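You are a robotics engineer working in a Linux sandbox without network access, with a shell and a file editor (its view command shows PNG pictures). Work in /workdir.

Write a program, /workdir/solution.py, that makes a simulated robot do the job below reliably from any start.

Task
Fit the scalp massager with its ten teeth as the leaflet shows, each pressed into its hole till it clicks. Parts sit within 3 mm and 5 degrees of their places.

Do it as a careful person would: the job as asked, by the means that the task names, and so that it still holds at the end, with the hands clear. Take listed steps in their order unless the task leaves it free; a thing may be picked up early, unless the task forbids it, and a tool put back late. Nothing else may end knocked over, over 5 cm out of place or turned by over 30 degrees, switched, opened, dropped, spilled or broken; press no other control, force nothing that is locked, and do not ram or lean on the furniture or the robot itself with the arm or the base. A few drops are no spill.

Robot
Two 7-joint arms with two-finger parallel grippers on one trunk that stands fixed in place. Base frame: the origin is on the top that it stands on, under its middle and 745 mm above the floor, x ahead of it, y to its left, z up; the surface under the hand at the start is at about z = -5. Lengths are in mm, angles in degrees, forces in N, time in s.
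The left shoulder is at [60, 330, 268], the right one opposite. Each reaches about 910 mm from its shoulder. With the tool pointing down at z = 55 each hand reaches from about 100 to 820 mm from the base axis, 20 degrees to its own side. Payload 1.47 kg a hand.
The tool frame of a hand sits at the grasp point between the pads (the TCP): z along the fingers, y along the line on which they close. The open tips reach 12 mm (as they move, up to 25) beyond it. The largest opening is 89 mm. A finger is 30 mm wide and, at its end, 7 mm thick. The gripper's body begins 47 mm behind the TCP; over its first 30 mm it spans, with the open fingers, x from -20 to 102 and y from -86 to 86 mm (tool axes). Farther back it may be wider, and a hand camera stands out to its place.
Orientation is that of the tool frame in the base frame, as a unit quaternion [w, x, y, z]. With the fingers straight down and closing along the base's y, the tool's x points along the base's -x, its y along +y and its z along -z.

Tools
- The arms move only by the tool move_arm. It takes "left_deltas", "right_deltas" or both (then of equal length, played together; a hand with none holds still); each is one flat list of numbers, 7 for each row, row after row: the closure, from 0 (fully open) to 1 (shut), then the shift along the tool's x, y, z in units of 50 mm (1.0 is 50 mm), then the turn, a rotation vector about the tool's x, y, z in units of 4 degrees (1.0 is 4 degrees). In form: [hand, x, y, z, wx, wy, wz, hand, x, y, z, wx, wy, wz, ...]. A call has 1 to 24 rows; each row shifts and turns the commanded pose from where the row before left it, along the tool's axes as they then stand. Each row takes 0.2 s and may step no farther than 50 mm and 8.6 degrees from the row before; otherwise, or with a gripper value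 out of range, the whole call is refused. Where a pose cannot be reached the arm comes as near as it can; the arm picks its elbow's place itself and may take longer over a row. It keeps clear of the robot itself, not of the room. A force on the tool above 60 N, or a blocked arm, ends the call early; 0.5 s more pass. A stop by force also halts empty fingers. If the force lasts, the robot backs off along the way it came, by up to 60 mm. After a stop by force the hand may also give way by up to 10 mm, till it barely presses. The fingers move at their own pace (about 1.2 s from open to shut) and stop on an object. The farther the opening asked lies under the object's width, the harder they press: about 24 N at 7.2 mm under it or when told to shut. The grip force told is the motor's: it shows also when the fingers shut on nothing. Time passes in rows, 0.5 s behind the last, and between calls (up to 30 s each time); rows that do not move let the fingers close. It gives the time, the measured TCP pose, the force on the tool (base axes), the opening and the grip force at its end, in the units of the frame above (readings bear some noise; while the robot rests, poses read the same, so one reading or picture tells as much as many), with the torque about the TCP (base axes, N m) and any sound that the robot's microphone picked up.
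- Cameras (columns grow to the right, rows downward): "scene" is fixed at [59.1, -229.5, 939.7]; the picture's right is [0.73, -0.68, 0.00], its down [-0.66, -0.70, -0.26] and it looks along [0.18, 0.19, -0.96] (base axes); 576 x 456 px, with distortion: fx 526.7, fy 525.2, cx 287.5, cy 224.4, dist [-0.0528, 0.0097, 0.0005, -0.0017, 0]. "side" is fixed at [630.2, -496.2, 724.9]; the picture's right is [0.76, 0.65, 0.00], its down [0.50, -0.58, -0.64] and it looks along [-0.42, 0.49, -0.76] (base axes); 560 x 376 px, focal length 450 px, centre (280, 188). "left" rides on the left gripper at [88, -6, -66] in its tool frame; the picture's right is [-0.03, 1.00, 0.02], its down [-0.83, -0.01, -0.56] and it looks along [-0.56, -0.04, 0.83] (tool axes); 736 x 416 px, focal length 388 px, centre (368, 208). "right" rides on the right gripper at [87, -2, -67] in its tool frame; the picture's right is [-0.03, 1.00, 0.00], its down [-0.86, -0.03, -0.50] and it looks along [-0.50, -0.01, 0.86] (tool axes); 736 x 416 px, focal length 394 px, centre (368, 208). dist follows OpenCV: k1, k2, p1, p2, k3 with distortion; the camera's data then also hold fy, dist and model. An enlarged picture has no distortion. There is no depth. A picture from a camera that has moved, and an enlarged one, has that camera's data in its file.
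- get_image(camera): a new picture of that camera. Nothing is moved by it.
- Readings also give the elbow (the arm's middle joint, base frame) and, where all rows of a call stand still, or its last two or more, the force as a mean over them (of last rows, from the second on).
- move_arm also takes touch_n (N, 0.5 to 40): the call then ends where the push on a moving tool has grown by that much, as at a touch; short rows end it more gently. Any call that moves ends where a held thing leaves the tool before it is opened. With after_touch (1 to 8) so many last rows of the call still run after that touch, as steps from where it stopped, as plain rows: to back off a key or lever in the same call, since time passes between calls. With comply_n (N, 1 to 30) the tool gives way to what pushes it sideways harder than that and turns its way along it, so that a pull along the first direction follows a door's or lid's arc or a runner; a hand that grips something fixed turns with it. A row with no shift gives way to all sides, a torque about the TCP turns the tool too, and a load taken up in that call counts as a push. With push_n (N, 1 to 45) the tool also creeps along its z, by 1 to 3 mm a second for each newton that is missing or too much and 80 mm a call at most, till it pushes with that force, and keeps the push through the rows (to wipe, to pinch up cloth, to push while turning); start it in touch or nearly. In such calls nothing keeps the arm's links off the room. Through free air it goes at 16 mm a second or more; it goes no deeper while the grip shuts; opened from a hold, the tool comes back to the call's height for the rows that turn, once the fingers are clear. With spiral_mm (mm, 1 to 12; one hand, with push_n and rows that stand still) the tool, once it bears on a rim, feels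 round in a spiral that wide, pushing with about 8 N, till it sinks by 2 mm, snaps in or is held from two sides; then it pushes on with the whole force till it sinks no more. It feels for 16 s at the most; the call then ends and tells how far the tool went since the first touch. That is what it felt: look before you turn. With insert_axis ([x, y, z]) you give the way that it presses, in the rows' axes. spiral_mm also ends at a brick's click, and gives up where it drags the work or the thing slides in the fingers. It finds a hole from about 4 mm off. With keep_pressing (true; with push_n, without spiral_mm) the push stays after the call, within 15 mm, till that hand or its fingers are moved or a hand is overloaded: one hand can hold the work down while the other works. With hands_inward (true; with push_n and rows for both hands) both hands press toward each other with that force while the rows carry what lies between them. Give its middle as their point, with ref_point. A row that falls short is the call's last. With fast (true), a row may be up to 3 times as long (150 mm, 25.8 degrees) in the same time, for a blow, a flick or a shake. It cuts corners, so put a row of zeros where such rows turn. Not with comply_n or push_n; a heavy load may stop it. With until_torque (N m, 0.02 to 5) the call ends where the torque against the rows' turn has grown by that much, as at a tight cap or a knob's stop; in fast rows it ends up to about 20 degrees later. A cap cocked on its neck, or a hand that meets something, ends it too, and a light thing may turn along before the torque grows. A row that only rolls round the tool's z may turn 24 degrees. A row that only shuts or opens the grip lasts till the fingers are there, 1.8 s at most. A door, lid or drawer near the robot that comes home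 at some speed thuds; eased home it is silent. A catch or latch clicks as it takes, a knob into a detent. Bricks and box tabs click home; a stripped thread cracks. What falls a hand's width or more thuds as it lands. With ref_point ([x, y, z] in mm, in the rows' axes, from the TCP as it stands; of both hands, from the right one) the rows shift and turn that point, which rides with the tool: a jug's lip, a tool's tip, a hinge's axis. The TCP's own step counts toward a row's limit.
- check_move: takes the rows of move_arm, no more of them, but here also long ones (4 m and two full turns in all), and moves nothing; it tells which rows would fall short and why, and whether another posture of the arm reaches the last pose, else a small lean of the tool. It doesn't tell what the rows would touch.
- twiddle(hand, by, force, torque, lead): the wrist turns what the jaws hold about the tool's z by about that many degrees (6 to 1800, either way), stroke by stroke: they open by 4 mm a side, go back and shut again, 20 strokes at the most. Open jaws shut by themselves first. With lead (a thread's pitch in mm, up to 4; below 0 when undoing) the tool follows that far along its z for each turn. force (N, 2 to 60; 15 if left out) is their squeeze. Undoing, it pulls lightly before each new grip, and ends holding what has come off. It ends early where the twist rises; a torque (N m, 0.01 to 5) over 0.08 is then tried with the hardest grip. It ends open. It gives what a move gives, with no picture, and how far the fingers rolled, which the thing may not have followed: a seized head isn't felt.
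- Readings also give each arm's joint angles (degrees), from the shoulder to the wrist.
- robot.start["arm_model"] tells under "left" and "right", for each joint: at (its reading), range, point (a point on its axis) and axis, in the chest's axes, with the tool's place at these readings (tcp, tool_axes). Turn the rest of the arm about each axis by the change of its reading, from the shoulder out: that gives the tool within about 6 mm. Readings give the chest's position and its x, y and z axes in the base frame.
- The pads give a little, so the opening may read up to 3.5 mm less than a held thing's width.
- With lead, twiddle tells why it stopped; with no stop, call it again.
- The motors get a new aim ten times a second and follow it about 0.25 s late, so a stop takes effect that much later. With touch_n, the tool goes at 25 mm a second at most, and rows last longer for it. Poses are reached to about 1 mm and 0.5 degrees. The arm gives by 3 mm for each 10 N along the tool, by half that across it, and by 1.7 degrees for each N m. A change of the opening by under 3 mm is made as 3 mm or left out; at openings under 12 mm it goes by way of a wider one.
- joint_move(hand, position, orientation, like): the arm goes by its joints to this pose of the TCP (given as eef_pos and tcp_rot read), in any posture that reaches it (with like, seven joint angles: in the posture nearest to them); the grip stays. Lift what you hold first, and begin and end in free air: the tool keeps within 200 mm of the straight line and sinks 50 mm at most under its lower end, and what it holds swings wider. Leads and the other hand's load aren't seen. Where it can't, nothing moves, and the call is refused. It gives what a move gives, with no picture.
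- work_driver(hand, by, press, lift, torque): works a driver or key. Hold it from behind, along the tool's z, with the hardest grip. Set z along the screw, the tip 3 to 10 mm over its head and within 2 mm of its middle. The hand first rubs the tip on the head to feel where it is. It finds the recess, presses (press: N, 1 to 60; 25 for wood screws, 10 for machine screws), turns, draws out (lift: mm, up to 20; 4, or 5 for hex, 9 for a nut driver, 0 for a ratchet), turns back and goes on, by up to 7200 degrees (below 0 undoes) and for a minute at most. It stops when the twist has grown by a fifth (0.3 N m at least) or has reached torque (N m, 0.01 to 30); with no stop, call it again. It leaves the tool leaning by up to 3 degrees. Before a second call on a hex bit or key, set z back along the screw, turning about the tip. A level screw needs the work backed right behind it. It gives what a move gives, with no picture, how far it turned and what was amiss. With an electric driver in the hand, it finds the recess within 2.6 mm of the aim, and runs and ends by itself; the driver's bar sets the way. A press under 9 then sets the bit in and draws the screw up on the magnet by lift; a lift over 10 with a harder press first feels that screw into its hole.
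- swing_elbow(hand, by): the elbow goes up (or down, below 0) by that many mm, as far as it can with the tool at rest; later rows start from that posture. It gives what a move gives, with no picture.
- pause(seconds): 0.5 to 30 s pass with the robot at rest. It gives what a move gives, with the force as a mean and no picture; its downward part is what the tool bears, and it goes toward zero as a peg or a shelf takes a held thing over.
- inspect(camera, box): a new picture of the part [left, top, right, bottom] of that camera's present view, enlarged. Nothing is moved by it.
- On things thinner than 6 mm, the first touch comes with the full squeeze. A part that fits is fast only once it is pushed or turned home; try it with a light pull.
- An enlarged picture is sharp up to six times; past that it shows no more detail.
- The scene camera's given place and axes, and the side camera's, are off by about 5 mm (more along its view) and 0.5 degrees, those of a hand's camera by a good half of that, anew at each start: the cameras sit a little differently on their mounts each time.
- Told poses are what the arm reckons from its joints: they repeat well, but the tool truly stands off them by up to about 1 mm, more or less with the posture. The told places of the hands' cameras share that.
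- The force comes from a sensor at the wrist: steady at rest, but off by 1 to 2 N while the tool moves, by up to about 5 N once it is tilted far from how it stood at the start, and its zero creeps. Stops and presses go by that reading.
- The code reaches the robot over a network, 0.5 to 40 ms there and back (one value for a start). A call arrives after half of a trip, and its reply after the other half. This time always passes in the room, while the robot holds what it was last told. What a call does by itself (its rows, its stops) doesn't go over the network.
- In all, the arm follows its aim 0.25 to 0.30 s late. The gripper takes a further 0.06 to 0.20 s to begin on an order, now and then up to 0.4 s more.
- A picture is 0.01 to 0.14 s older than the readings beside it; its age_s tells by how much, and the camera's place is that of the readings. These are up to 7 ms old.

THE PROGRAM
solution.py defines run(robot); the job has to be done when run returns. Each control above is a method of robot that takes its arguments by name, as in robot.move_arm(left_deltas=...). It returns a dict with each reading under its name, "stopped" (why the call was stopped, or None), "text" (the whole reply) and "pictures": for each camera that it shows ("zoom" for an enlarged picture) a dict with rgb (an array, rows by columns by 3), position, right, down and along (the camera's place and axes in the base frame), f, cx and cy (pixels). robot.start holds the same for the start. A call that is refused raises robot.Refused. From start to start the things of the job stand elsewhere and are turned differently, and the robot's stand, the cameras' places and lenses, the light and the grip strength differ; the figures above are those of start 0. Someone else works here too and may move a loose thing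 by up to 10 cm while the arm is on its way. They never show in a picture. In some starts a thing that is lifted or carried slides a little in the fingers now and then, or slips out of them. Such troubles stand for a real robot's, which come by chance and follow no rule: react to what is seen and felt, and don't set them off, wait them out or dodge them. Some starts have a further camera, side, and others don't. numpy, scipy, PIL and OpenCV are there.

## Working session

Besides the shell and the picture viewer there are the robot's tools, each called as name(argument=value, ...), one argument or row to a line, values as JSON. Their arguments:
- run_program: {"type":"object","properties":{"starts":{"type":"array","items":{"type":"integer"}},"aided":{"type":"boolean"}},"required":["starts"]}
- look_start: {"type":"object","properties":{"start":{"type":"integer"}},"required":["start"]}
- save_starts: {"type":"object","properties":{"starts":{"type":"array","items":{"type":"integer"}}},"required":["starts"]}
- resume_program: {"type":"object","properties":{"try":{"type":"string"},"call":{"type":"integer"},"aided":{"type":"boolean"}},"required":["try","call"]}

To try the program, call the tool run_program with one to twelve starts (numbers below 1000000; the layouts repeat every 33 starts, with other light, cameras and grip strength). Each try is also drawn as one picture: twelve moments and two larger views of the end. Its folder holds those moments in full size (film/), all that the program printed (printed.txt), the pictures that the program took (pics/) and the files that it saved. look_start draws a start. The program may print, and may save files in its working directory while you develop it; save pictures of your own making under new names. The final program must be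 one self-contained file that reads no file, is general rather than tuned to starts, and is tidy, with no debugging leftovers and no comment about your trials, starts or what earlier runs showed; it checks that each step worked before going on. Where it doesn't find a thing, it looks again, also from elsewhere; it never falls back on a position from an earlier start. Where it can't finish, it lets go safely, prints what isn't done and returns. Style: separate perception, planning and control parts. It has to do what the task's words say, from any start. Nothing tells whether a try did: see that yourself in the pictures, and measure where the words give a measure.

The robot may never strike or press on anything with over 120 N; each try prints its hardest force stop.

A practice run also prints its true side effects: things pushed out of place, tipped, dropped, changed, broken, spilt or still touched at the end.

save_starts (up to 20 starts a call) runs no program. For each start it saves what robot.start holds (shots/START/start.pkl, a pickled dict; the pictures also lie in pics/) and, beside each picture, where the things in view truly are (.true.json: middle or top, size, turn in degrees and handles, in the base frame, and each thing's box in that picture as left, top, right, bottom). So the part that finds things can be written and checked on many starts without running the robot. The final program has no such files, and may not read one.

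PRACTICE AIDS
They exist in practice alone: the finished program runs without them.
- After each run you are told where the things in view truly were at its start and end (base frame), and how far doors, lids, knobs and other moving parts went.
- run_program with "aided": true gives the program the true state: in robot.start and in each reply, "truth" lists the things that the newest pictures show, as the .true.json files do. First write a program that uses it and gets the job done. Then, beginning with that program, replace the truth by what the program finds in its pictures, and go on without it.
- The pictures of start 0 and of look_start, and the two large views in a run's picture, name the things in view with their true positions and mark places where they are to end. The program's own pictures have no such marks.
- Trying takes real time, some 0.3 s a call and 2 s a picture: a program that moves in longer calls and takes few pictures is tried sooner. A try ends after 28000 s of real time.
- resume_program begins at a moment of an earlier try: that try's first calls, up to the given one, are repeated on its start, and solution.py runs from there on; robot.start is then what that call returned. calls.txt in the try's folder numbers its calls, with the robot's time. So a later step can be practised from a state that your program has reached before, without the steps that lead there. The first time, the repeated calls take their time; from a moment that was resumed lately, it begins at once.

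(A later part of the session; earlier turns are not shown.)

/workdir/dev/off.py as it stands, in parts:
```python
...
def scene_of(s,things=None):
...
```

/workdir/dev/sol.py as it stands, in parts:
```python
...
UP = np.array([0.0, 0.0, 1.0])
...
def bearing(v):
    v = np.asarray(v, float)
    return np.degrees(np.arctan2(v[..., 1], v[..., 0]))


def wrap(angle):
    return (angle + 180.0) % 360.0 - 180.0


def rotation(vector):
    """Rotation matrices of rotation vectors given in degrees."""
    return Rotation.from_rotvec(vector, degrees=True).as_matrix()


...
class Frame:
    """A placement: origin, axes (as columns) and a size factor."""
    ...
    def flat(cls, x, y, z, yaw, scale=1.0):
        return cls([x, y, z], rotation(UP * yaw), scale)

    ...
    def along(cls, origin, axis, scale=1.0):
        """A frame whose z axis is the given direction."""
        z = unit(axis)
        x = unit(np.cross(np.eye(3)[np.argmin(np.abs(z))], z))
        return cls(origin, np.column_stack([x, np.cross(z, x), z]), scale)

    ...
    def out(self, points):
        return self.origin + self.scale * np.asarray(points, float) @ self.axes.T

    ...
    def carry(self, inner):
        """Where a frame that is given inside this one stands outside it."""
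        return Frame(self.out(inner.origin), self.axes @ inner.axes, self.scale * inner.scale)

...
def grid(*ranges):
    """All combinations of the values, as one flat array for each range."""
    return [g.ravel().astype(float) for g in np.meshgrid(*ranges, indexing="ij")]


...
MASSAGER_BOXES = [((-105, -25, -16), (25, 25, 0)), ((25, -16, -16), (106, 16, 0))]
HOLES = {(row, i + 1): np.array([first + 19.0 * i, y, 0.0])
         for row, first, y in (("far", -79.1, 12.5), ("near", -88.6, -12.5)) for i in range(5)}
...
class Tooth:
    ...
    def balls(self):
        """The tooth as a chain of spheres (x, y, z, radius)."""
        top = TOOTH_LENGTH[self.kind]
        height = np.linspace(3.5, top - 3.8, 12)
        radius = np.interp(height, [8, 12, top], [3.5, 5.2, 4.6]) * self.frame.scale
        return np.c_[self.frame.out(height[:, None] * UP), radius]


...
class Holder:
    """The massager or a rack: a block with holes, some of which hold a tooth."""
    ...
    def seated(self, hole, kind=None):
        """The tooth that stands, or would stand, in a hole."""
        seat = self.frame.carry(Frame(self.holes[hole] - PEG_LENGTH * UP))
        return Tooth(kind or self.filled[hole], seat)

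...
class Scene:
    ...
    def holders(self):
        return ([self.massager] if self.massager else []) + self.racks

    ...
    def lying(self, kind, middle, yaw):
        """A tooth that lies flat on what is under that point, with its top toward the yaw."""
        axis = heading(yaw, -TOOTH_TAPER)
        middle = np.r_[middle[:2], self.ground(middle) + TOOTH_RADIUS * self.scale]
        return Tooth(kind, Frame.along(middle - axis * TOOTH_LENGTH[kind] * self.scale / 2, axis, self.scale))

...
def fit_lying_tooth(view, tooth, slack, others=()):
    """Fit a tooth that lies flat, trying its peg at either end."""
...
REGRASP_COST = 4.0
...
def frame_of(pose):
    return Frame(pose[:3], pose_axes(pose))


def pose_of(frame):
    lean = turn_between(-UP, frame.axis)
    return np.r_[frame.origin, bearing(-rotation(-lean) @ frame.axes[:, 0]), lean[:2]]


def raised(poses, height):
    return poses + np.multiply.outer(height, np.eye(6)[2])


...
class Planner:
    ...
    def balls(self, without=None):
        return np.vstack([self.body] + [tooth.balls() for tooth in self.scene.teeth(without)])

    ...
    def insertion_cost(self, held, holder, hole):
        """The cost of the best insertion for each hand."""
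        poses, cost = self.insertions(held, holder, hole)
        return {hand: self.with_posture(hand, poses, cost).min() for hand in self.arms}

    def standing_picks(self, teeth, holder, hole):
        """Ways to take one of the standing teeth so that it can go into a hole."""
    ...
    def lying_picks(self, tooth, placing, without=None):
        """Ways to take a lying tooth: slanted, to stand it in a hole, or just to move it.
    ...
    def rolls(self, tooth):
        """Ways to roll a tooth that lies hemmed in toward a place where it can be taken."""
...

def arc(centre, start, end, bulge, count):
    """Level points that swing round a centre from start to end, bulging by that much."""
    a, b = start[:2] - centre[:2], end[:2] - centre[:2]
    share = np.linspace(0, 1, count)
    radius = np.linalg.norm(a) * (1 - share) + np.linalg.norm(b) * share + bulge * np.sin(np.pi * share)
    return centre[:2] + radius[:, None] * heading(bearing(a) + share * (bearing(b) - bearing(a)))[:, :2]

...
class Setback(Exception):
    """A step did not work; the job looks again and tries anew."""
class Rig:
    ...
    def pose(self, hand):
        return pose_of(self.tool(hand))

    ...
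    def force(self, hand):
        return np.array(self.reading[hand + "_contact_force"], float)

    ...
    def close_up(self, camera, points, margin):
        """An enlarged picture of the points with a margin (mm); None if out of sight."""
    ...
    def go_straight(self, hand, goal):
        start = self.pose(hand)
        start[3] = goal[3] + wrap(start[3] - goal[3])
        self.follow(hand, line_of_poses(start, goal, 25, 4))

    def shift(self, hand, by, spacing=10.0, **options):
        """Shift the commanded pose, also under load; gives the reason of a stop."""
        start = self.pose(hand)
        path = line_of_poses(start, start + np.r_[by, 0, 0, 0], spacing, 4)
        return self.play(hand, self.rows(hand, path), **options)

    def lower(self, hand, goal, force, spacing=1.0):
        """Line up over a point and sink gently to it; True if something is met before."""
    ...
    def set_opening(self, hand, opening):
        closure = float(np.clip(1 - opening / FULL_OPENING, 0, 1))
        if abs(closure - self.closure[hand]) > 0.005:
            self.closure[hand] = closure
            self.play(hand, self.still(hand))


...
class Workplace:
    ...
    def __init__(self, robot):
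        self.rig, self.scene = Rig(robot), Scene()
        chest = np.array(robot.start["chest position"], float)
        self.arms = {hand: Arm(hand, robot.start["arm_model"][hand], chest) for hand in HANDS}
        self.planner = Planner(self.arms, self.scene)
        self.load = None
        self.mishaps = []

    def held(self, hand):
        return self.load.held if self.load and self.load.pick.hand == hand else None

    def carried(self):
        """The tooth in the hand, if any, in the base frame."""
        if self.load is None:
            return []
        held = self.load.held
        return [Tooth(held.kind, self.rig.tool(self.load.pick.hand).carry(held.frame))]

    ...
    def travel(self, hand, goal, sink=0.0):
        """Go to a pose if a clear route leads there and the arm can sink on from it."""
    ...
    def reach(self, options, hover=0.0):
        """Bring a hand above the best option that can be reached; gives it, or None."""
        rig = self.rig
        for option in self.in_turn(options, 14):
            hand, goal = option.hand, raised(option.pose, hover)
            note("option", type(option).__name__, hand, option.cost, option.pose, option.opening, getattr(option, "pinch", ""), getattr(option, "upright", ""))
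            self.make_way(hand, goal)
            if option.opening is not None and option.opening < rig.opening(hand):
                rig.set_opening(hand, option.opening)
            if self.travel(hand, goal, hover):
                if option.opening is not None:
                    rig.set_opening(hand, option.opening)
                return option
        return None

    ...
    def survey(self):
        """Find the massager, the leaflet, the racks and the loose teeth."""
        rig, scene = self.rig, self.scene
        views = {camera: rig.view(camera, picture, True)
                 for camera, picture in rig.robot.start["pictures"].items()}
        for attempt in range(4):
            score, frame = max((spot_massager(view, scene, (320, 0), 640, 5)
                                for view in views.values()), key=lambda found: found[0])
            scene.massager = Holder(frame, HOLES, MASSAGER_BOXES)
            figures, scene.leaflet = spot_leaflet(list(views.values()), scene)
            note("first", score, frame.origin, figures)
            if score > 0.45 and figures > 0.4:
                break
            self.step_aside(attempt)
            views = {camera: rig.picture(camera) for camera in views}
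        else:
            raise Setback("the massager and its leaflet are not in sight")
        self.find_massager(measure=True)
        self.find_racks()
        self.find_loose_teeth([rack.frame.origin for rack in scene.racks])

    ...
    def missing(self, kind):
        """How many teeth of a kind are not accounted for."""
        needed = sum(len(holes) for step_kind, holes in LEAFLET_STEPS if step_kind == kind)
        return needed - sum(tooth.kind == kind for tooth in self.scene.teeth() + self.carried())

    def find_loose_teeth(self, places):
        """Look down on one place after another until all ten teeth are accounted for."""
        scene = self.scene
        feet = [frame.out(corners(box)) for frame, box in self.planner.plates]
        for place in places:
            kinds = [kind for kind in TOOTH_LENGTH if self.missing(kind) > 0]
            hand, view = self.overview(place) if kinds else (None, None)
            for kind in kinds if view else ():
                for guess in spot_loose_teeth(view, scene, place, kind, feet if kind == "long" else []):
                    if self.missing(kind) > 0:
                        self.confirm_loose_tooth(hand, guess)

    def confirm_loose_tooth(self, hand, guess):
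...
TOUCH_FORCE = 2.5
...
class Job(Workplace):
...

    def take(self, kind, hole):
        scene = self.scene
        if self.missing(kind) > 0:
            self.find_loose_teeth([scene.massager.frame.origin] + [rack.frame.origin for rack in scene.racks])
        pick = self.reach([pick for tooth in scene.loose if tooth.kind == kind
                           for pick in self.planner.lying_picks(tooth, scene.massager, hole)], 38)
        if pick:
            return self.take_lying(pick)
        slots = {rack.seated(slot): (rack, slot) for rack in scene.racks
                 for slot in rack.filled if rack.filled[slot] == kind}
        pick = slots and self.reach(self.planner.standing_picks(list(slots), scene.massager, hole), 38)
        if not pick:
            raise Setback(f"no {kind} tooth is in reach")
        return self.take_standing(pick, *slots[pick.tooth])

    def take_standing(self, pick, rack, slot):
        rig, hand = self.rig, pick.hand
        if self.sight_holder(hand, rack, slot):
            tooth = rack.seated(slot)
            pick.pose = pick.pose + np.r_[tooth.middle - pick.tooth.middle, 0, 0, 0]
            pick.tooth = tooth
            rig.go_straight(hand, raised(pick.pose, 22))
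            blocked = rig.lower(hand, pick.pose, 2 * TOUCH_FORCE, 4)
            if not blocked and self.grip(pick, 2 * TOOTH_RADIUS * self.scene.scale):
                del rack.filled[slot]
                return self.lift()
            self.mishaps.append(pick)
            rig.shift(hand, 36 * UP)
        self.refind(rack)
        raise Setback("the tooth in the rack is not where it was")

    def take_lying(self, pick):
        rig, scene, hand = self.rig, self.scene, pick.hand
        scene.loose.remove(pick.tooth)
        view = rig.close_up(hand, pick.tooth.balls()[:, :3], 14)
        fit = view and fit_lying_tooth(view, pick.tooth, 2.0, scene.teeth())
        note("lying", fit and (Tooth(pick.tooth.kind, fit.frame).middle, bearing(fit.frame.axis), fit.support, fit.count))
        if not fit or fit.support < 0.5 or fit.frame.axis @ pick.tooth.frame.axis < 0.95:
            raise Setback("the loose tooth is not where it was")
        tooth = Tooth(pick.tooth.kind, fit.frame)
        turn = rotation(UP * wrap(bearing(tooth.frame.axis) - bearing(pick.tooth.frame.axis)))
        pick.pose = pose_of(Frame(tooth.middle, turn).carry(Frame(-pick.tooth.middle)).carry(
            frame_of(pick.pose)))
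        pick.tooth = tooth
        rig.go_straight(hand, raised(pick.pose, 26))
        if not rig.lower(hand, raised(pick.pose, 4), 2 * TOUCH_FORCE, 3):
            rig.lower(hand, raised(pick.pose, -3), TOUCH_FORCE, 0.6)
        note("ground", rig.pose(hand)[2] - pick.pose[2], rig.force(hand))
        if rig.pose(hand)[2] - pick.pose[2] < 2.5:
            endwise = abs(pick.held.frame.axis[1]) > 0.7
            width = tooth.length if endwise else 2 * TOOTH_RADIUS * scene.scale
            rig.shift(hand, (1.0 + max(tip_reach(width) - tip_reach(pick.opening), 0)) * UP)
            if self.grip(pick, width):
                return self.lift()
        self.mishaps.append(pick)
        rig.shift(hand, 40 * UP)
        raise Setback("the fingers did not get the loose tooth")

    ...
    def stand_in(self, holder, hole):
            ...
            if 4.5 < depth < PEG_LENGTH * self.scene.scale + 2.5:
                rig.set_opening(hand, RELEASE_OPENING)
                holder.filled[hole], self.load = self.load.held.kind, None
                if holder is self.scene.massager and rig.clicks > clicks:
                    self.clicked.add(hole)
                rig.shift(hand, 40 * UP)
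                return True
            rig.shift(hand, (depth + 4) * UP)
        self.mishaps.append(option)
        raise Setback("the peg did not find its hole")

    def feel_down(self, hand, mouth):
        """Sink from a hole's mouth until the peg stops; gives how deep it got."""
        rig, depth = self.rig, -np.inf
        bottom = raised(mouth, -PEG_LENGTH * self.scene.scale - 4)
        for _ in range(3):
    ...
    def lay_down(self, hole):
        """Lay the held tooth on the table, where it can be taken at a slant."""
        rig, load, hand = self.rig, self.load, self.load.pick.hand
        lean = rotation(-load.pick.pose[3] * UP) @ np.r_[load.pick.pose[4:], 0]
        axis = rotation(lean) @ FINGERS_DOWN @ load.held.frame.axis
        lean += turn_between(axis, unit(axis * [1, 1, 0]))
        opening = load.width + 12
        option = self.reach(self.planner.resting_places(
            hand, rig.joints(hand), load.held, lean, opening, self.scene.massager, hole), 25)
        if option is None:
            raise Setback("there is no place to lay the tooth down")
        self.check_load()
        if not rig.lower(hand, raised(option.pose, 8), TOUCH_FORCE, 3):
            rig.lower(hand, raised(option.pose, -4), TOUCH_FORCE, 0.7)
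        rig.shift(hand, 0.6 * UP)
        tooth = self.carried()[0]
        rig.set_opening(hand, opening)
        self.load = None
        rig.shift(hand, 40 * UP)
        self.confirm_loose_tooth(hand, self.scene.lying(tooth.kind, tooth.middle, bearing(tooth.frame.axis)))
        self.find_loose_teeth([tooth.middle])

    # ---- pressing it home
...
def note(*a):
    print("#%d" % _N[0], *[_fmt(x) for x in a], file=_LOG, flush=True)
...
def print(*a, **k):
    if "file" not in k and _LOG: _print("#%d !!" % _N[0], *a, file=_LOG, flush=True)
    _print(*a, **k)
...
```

```bash
cd /workdir && cat src/40_measure.py; cat dev/off.py dev/t5.py dev/show.py; ls dev runs
```

```text
# ======================================================================
# Perception: measuring things
# ======================================================================

TOOTH_CONTRAST = {"short": ANY_COLOUR, "medium": REDDER + 0.3 * DARKER, "long": DARKER}
LEVEL = np.eye(3)[:2]


def fit_fingers(view):
    """Where the wide open fingers seem to be; any offset is the camera's own."""
    edges = np.array([((-14.3, 44.4, -2), (-14.3, 44.4, 8)), ((-11, 44.4, 10.95), (10, 44.4, 10.95)),
                      ((15, 47.2, 11), (15, 50.6, 11)), ((15.95, 51.4, 9), (15.95, 51.4, -4))])
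    edges = np.vstack([edges, edges[:, ::-1] * [1, -1, 1]])
    points = np.vstack([np.linspace(a, b, 10) for a, b in edges])
    tangents = np.repeat(unit(edges[:, 1] - edges[:, 0]), 10, 0)
    contour = Contour(view, points, tangents, DARKER, np.zeros_like(view.blocked))
    return fit_outline(lambda frame: [contour], view.tool, freedoms(3 * np.eye(3)))


def hidden(view, teeth):
    """Mask of what the hand and these teeth hide."""
    mask = view.blocked
    for tooth in teeth:
        mask = mask | view.cover(tooth.solids(), min(0.8 * view.pixels_per_mm(tooth.middle), 20))
    return mask


def fit_holder(views, holder, free, others=(), holes=True, starts=150):
    """Fit the massager or a rack by its outline, its empty holes and its teeth."""
    body = massager_solids() if holder.holes is HOLES else [corners(box) for box in holder.boxes]
    empty = [rings([(0, HOLE_RADIUS)], at) for hole, at in holder.holes.items()
             if holes and hole not in holder.filled]
    standing = [tooth_solids(kind)[1] + holder.holes[hole] - PEG_LENGTH * UP
                for hole, kind in holder.filled.items()]

    def outline(frame):
        teeth = Holder(frame, holder.holes, holder.boxes, holder.filled).teeth()
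        contours = []
        for view in views:
            mask = hidden(view, teeth + list(others))
            contours.append(silhouette(view, frame, body, 3.0, REDDER, mask))
            if empty:
                contours.append(silhouette(view, frame, empty, 0.7, DARKER, mask))
            if standing:
                contours.append(silhouette(view, frame, standing, 2.5, ANY_COLOUR,
                                           hidden(view, others)))
        return contours

    return fit_outline(outline, holder.frame, free, starts)


def fit_tooth(views, tooth, free, others=(), starts=150):
    solids, contrast = tooth_solids(tooth.kind), TOOTH_CONTRAST[tooth.kind]
    masks = [hidden(view, others) for view in views]
    return fit_outline(lambda frame: [silhouette(view, frame, solids, 0.6, contrast, mask)
                                      for view, mask in zip(views, masks)],
                       tooth.frame, free, starts)


def pivots(tooth, point, turns):
    """Freedoms that turn a tooth about a point other than its tip."""
    return np.array([[*np.cross(np.radians(turn), tooth.frame.origin - point), *turn, 0]
                     for turn in turns])


def fit_lying_tooth(view, tooth, slack, others=()):
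    """Fit a tooth that lies flat, trying its peg at either end."""
    flipped = Tooth(tooth.kind, Frame.along(tooth.below_top(0), tooth.frame.axis * [-1, -1, 1],
                                            tooth.frame.scale))
    flipped.frame.origin[2] = tooth.frame.origin[2]
    fits = []
    for guess in (tooth, flipped):
        free = np.vstack([freedoms([*slack * LEVEL, 0.4 * UP]),
                          pivots(guess, guess.middle, [2.5 * slack * UP])])
        fits.append(fit_tooth([view], guess, free, others))
    return max(fits, key=lambda fit: fit.support)


def fit_held_tooth(view, held, pinch):
    """Fit a tooth between the pads, where it may have slid or swung about the pinch."""
    x, y, _ = view.tool.axes.T
    pinch, best = view.tool.out(pinch), None
    for swing in (0, -20, 20, -45, 45):
        swung = Frame(pinch, rotation(swing * y)).carry(Frame(-pinch)).carry(view.tool)
        guess = Tooth(held.kind, swung.carry(held.frame))
        axis = guess.frame.axis
        free = np.vstack([freedoms([3.5 * axis, 1.5 * np.cross(axis, y), 0.4 * y]),
                          pivots(guess, pinch, [5 * y, np.cross(axis, y)])])
        fit = fit_tooth([view], guess, free, starts=300)
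        if best is None or fit.support > best.support:
            best = fit
        if best.support > 0.7:
            break
    return best


def slot_tints(view, rack, slot):
    """Tints of a slot's mouth and of the space above it, against the rack's wood."""
    spread = np.c_[np.column_stack(grid((-1.5, 0, 1.5), (-1.5, 0, 1.5))), np.zeros(9)]
    board = np.column_stack(grid(np.arange(-54, 55, 6), np.arange(-30, 31, 6), [0]))
    above = (spread[:, None] + np.arange(16, 27, 2)[:, None] * UP).reshape(-1, 3)
    values = []
    for points in (board, RACK_SLOTS[slot] + spread, RACK_SLOTS[slot] + above):
        pixels = view.project(rack.out(points))
        pixels = pixels[view.sees(pixels)]
        if len(pixels) < 5:
            return None
        values.append(np.median(np.array(tints(view.sample(pixels[None])[0])), 1))
    return values[1] - values[0], values[2] - values[0]


def read_slot(view, rack, slot):
    """The kind of tooth in a rack's slot, "empty", or None if it is out of sight."""
    seen = slot_tints(view, rack, slot)
    if seen is None:
        return None
    (_, _, mouth_light), (red, yellow, light) = seen
    if red - 0.5 * yellow > 0.22 and red > 0.15:
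        return "medium"
    if light < -0.6:
        return "long"
    return "empty" if mouth_light - light < -0.45 else "short"


def identify_rack(view, guess, scene, others=()):
    """The rack near a rough frame, with its teeth; None if there is none."""
    rack = Holder(guess, dict(enumerate(RACK_SLOTS)), RACK_BOXES)
    frame = fit_holder([view], rack, freedoms(4 * LEVEL, [4 * UP]), others, holes=False).frame
    choices = []
    for turn in (0, 180):
        way = Frame.flat(*frame.origin, frame.yaw + turn, scene.scale)
        kinds = [read_slot(view, way, slot) for slot in rack.holes]
        choices.append((sum(kind not in ("short", None) for kind in kinds), way, kinds))
    evidence, rack.frame, kinds = max(choices, key=lambda choice: choice[0])
    rack.filled = {slot: kind for slot, kind in enumerate(kinds) if kind in TOOTH_LENGTH}
    fit = fit_holder([view], rack, freedoms(1.5 * LEVEL, [1.5 * UP]), others)
    rack.frame = fit.frame
    note("rack", fit.frame.origin, kinds, fit.parts)
    return rack if evidence >= 3 and None not in kinds and fit.support > 0.4 else None


def tooth_likeness(kind, colours, table_light):
    red, yellow, light = tints(colours)
    if kind == "medium":
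        return ramp(red, 0.25, 0.45) * ramp(red - yellow, 0.05, 0.25)
    if kind == "long":
        return ramp(light - table_light, -0.45, -0.8) * ramp(red, -0.25, -0.1) * ramp(red, 0.55, 0.4)
    return (ramp(red + yellow, 0.1, 0.24) * ramp(yellow, 0.03, 0.1) * ramp(red, 0.38, 0.26)
            * ramp(light - table_light, -0.6, -0.3))


def spot_loose_teeth(view, scene, centre, kind, hiding):
    """Rough places of teeth of one kind that lie about, the likeliest first."""
    radius = TOOTH_RADIUS * scene.scale
    half = TOOTH_LENGTH[kind] * scene.scale / 2
    top = TopView(view, [centre[0], centre[1], scene.table + radius], 300, 1.25)
    known = hiding + leaflet_solids(scene) + [s for tooth in scene.teeth() for s in tooth.solids()]
    if kind == "short":
        known += [solid for rack in scene.racks for solid in rack.corners()]
        known += [scene.massager.frame.out(solid) for solid in massager_solids()]
    free = view.sees(top.pixels, view.cover(known, 1) | view.blocked)
    light = np.uint8(40 * tints(top.colours)[2])
    likeness = tooth_likeness(kind, top.colours, cv2.medianBlur(light, 41) / 40) * free
    around = [((-half, 8), (half, 13)), ((-half, -13), (half, -8)),
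              ((half + 3, -4), (half + 10, 4)), ((-half - 10, -4), (-half - 3, 4))]

    def score_at(yaw):
        outside = [top.mean(likeness, yaw, box) for box in around]
        return (top.mean(likeness, yaw, ((1 - half, -3.8), (half - 1, 3.8)))
                - 0.5 * np.max(outside, 0) - 0.5 * np.mean(outside, 0))

    teeth = []
    for score, point, yaw in top.peaks(score_at, np.arange(0, 180, 7.5), 4, 12):
        sight = view.camera.origin - point
        for rise in scene.scale * np.array([MASSAGER_HEIGHT + MAT_HEIGHT, RACK_HEIGHT, MAT_HEIGHT, 0]):
            middle = point + sight * rise / sight[2]
            if scene.ground(middle) > scene.table + rise - 2:
                break
        if score > 0.3:
            axis = heading(yaw, -1.2)
            note("candidate", kind, score, middle, yaw)
            teeth.append(Tooth(kind, Frame.along(middle - half * axis, axis, scene.scale)))
    return teeth


import sys,time; sys.path.insert(0,'/workdir/dev')
from sol import *
import sol
sol.note=lambda *a:None
import builtins; print=builtins.print
from truth import truth,start,starts
np.set_printoptions(precision=1,suppress=True,linewidth=200)
import pickle,os,glob,json
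def _massager(s,sc):
    f=f'/workdir/dev/cache/m{s}.pkl'
    if not os.path.exists(f):
        os.makedirs('/workdir/dev/cache',exist_ok=True)
        vs=[View(p) for p in start(s)['pictures'].values()]
        for v in vs: v.white=white_balance(v)
        (score,fr),v=max(((spot_massager(v,sc,(320,0),640,5),v) for v in vs),key=lambda a:a[0][0])
        score,fr=spot_massager(v,sc,fr.origin,160,1.5)
        pickle.dump((fr.origin[:2],fr.yaw),open(f,'wb'))
    return pickle.load(open(f,'rb'))
def scene_of(s,things=None):
    T=things or truth(s); st=start(s)
    chest=np.array(st['chest position'],float)
    arms={h:Arm(h,st['arm_model'][h],chest) for h in HANDS}
    sc=Scene()
    teeth=[t for t in T if 'wooden tooth' in t['name']]
    up=[t for t in teeth if t['tilt']<20]
    k=sc.scale=float(np.mean([t['size'][2]/TOOTH_LENGTH[t['name'].split()[0]] for t in up]))
    sc.table=float(np.median([t['foot_top_z'][0] for t in up]))-10*k
    m=[t for t in T if 'massager' in t['name']]
    xy,yaw=(m[0]['centre'][:2],m[0]['yaw']) if m else _massager(s,sc)
    sc.massager=Holder(Frame.flat(*xy,sc.table+20*k,yaw,k),HOLES,MASSAGER_BOXES)
    sc.work=Frame.flat(*xy,0,yaw)
    sc.mat=(Frame.flat(*xy,sc.table+4*k,yaw),((-125,-56,-5),(125,56,0)))
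    for t in T:
        if t['name']=='leaflet':
            q=t['size'][0]/420; c=np.array(t['centre'])-heading(t['yaw']+90)*t['size'][1]/2
            sc.leaflet=Frame.flat(c[0],c[1],sc.table,t['yaw'],q).carry(Frame([0,0,0],rotation([60,0,0])))
    for sign in (-1,1):
        own=[u for u in up if sign*sc.massager.frame.into(u['centre'])[0]>110]
        P=np.array([u['centre'][:2] for u in own]); best=None
        for perm in itertools.permutations(range(5),len(own)):
            Q=RACK_SLOTS[list(perm),:2]*k; a=(P-P.mean(0))@[1,1j]; b=(Q-Q.mean(0))@[1,1j]
            z=np.sum(a*np.conj(b)); z/=abs(z); e=np.abs(a-z*b).max(); o=P.mean(0)@[1,1j]-z*(Q.mean(0)@[1,1j])
            e+=3*abs(np.cos(np.angle(z)-np.radians(yaw)))+min([1]+[abs(o-complex(*t['centre'][:2]))/30 for t in T if t['name']=='tooth rack'])+abs(sc.massager.frame.into([o.real,o.imag,0])[1])/500
            if best is None or e<best[0]: best=(e,perm,o,z)
        e,perm,o,z=best
        sc.racks.append(Holder(Frame.flat(o.real,o.imag,sc.table+19*k,np.degrees(np.angle(z)),k),dict(enumerate(RACK_SLOTS)),RACK_BOXES,{h:u['name'].split()[0] for h,u in zip(perm,own)}))
    for u in teeth:
        if u['tilt']>60:
            def err(t):
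                e=0
                for f in glob.glob(f'/workdir/shots/{s}/pics/*.true.json'):
                    v=View(st['pictures'][f.split('_')[-1].split('.')[0]])
                    for w in json.load(open(f))['things']:
                        if w.get('centre')==u['centre'] and 'box' in w:
                            px=v.project(np.vstack(t.solids())); b=np.array(w['box'])
                            e+=np.abs(px.max(0)-px.min(0)-(b[2:]-b[:2])).sum()
                return e
            sc.loose.append(min((sc.lying(u['name'].split()[0],np.array(u['centre']),u['yaw']+d) for d in (0,90)),key=err))
    return sc,Planner(arms,sc),st

def draw(sc,P,c,half=110,px=1.0,title=''):
    n=int(2*half*px); im=np.full((n,n,3),235,np.uint8)
    def poly(p,col): 
        q=((np.asarray(p)[:,:2]-c[:2])[:,::-1]*-px+n/2); cv2.fillConvexPoly(im,cv2.convexHull(np.int32(q*16)),col,cv2.LINE_AA,4)
    for f,b in P.plates: poly(f.out(corners(b)),(90,90,90)); poly(f.out(rings([(0,63)])),(200,200,200));poly(f.out(rings([(0,50)])),(255,255,255))
    poly(sc.mat[0].out(corners(sc.mat[1])),(90,150,60))
    for h in sc.holders():
        for k,col in zip(h.corners()[::-1],((70,130,170),(100,170,210))): poly(k,col)
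    if sc.leaflet: poly(sc.leaflet.out([(-210,0,0),(210,0,0),(-210,300,0),(210,300,0)]),(255,200,200))
    for t in sc.teeth():
        for so in t.solids(): poly(so,dict(short=(255,0,0),medium=(0,0,200),long=(0,0,0))[t.kind])
    return im
from off import *
def d(p): return '%s %.1f %s w%d t%.0f'%(p.hand[0],p.cost,('UP' if p.upright else 'mv') if isinstance(p,Pick) else 'roll%.0f'%np.linalg.norm(p.shift),p.opening,np.linalg.norm(p.pose[4:]))
for s in map(int,sys.argv[1:]):
    sc,P,st=scene_of(s)
    for i,t0 in enumerate(list(sc.loose)):
      out=[];t=time.time()
      for flip in (0,180):
        tooth=sc.loose[i]=sc.lying('short',t0.middle,bearing(t0.frame.axis)+flip)
        picks=sorted(P.lying_picks(tooth,lambda h:P.insertion_cost(h,sc.massager,('far',3))),key=lambda p:p.cost)
        o=d(picks[0]) if picks else 'none'
        if not picks or picks[0].cost>6.5:
            r=sorted(P.rolls(tooth),key=lambda p:p.cost); o+=' / '+(d(r[0]) if r else 'NOROLL')
        out.append(o)
      gap=min((box_distance(f.into(t0.balls()[:,:3]),b)*f.scale-t0.balls()[:,3]).min() for f,b in sc.blocks())
      if '/' in str(out): print(s,t0.middle[:2],'r %.0f'%np.linalg.norm(t0.middle[:2]-[60,330]),'gap %.0f'%gap,out,'%.0fs'%(time.time()-t))
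import sys,glob,os
sys.path.insert(0,'/workdir/dev')
from mont import *
# show.py RUN cols scale names...
d=sorted(glob.glob('/workdir/runs/*'))[-1] if sys.argv[1]=='-' else glob.glob('/workdir/runs/%03d_*'%int(sys.argv[1]))[0]
n=sys.argv[4:]
def f(k):
    c=glob.glob(f'{d}/{k}.png') or glob.glob(f'{d}/pics/{k}_*.png') or glob.glob(f'{d}/{k}*.png')
    return c[0]
if os.path.exists('/workdir/dev/m.png'): os.remove('/workdir/dev/m.png')
mont([np.uint8(255*(cv2.imread(f(k))/255)**0.7) for k in n],'/workdir/dev/m.png',int(sys.argv[2]),float(sys.argv[3]),n)
dev:
a.txt
b.txt
base.py
build.sh
cache
fing.py
lf.py
m.png
m2.png
mont.py
off.py
show.py
shp.py
sol.py
src_v1
t1.py
t2.py
t3.py
t4.py
t5.py
t6.py
t_coarse.py
tail.py
truth.py

runs:
003_start0
004_start0
005_start0
006_start0
008_start27
009_start0
010_start0
011_start1
011_start10
011_start2
011_start3
```

View /workdir/start0/pics/000_scene.png

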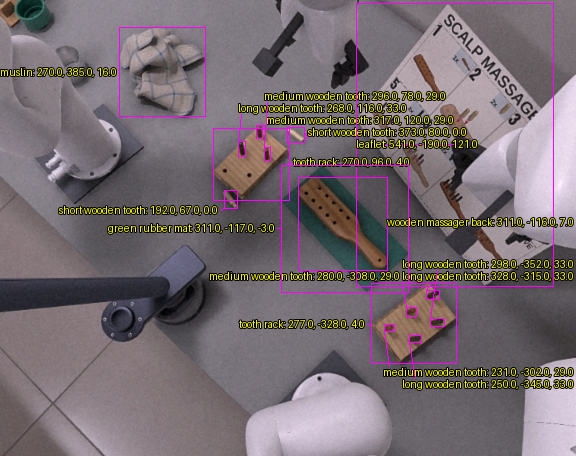

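```bash
cd /workdir && python - <<'EOF'
import re
p='src/70_job.py'; s=open(p).read()
def rep(a,b,cnt=1):
    global s
    assert s.count(a)>=1,a
    s=s.replace(a,b,cnt)
rep('''            scene.massager = Holder(frame, HOLES, MASSAGER_BOXES)
''','''            scene.massager = Holder(frame, HOLES, MASSAGER_BOXES)
            scene.work = Frame.flat(*frame.origin, frame.yaw if frame.yaw < 0 else frame.yaw - 180)
''')
rep('''            if self.travel(hand, goal, hover):
                if option.opening is not None:
                    rig.set_opening(hand, option.opening)
                return option
''','''            self.mishaps.append(option)
            if self.travel(hand, goal, hover):
                self.mishaps.pop()
                if option.opening is not None:
                    rig.set_opening(hand, option.opening)
                return option
''')
a=s.index('    def take(self, kind, hole):'); b=s.index('    def take_standing(')
s=s[:a]+'''    def take(self, kind, hole):
        """Take a tooth of that kind, or else roll one to where it can be taken."""
        scene = self.scene
        self.search(kind)
        option = self.reach(self.loose_options(kind, hole), 38)
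        if option:
            self.sight_lying(option)
            return self.roll(option) if isinstance(option, Roll) else self.take_lying(option)
        slots = {rack.seated(slot): (rack, slot) for rack in scene.racks
                 for slot in rack.filled if rack.filled[slot] == kind}
        pick = slots and self.reach(self.planner.standing_picks(list(slots), scene.massager, hole), 38)
        if not pick:
            raise Setback(f"no {kind} tooth is in reach")
        return self.take_standing(pick, *slots[pick.tooth])

    def loose_options(self, kind, hole):
        """Picks of the loose teeth of a kind, and rolls too if those are poor."""
        planner, teeth = self.planner, [tooth for tooth in self.scene.loose if tooth.kind == kind]
        options = [pick for tooth in teeth for pick in planner.lying_picks(
            tooth, lambda held: planner.insertion_cost(held, self.scene.massager, hole))]
        if self.mishaps or min([np.inf] + [pick.cost for pick in options]) > REGRASP_COST + 2.5:
            options += [roll for tooth in teeth for roll in planner.rolls(tooth)]
        return options

'''+s[b:]
a=s.index('    def take_lying(self, pick):'); b=s.index('        rig.go_straight(hand, raised(pick.pose, 26))')
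s=s[:a]+'''    def sight_lying(self, option):
        """Measure a loose tooth from near by, and move the option's pose along with it."""
        scene, old = self.scene, option.tooth
        scene.loose.remove(old)
        self.last_seen = old.middle
        view = self.rig.close_up(option.hand, old.balls()[:, :3], 14)
        fit = view and fit_lying_tooth(view, old, 2.0, scene.teeth())
        note("lying", fit and (Tooth(old.kind, fit.frame).middle, bearing(fit.frame.axis), fit.support, fit.count))
        if not fit or fit.support < 0.5 or fit.frame.axis @ old.frame.axis < 0.95:
            self.mishaps.append(option)
            raise Setback("the loose tooth is not where it was")
        option.tooth = Tooth(old.kind, fit.frame)
        turn = rotation(UP * wrap(bearing(fit.frame.axis) - bearing(old.frame.axis)))
        option.pose = pose_of(Frame(option.tooth.middle, turn).carry(Frame(-old.middle)).carry(
            frame_of(option.pose)))

    def roll(self, roll):
        """Rest the shut finger tips on a lying tooth and roll it along."""
        rig, hand, tooth = self.rig, roll.hand, roll.tooth
        rig.go_straight(hand, raised(roll.pose, 20))
        if not rig.lower(hand, raised(roll.pose, 4), 2 * TOUCH_FORCE, 3):
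            rig.lower(hand, raised(roll.pose, -4), TOUCH_FORCE, 0.6)
        note("crown", rig.pose(hand)[2] - roll.pose[2], rig.force(hand))
        if abs(rig.pose(hand)[2] - roll.pose[2]) < 3:
            rig.shift(hand, -1.2 * UP)
            note("pre", rig.force(hand))
            rig.shift(hand, 2 * roll.shift, 2.5, touch_n=10)
            note("rolled", (rig.pose(hand) - roll.pose)[:3], rig.force(hand))
        else:
            self.mishaps.append(roll)
        middle = tooth.middle + (rig.pose(hand) - roll.pose)[:3] / 2
        rig.shift(hand, 40 * UP)
        self.confirm_loose_tooth(hand, self.scene.lying(tooth.kind, middle, bearing(tooth.frame.axis)))

    def take_lying(self, pick):
        rig, scene, hand, tooth = self.rig, self.scene, pick.hand, pick.tooth
'''+s[b:]
rep('''        self.mishaps = []

''','''        self.mishaps = []
        self.last_seen = None

''')
rep('''    def find_loose_teeth(self, places):''','''    def search(self, kind):
        """Look ever farther round for any teeth of a kind that are not accounted for."""
        scene = self.scene
        if self.missing(kind) > 0:
            places = [] if self.last_seen is None else [self.last_seen]
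            places += [holder.frame.origin for holder in scene.holders()]
            table = scene.work.out(np.column_stack(grid(np.arange(-420, 421, 140), (-150, 80), [0])))
            places += sorted(table, key=lambda place: np.linalg.norm(place - places[0]))
            self.find_loose_teeth(places)

    def find_loose_teeth(self, places):''')
rep('''            self.load = None
            raise Setback("the tooth slipped''','''            self.last_seen, self.load = self.carried()[0].middle, None
            raise Setback("the tooth slipped''')
rep('''        self.find_loose_teeth([tooth.middle])
''','''        self.last_seen = tooth.middle
''')
open(p,'w').write(s)
p='src/50_plan.py'; s=open(p).read()
s=s.replace('''


def arc(''','''
def arc(''').replace('1)\n\ndef arc(','1)\n\n\ndef arc(')
open(p,'w').write(s)
EOF
sh dev/build.sh; cd dev; python -c "
from off import *
for s in list(range(34))+[35,36,37,38,39,62]:
    sc,P,st=scene_of(s); print(s, '%.0f'%sc.massager.frame.yaw, end='; ')
"; python -m pyflakes sol.py 2>&1 | head
```

```text
0 -91; 1 -118; 2 -115; 3 -83; 4 -88; 5 -85; 6 -82; 7 -101; 8 -127; 9 -79; 10 -88; 11 -95; 12 -82; 13 -98; 14 -103; 15 -88; 16 -94; 17 -100; 18 -101; 19 -92; 20 -79; 21 -111; 22 -90; 23 -102; 24 -89; 25 -97; 26 -98; 27 -84; 28 -96; 29 -42; 30 -97; 31 -82; 32 -85; 33 -91; 35 -115; 36 -83; 37 -86; 38 -85; 39 -82; 62 -42; 
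python3.13: No module named pyflakes
```

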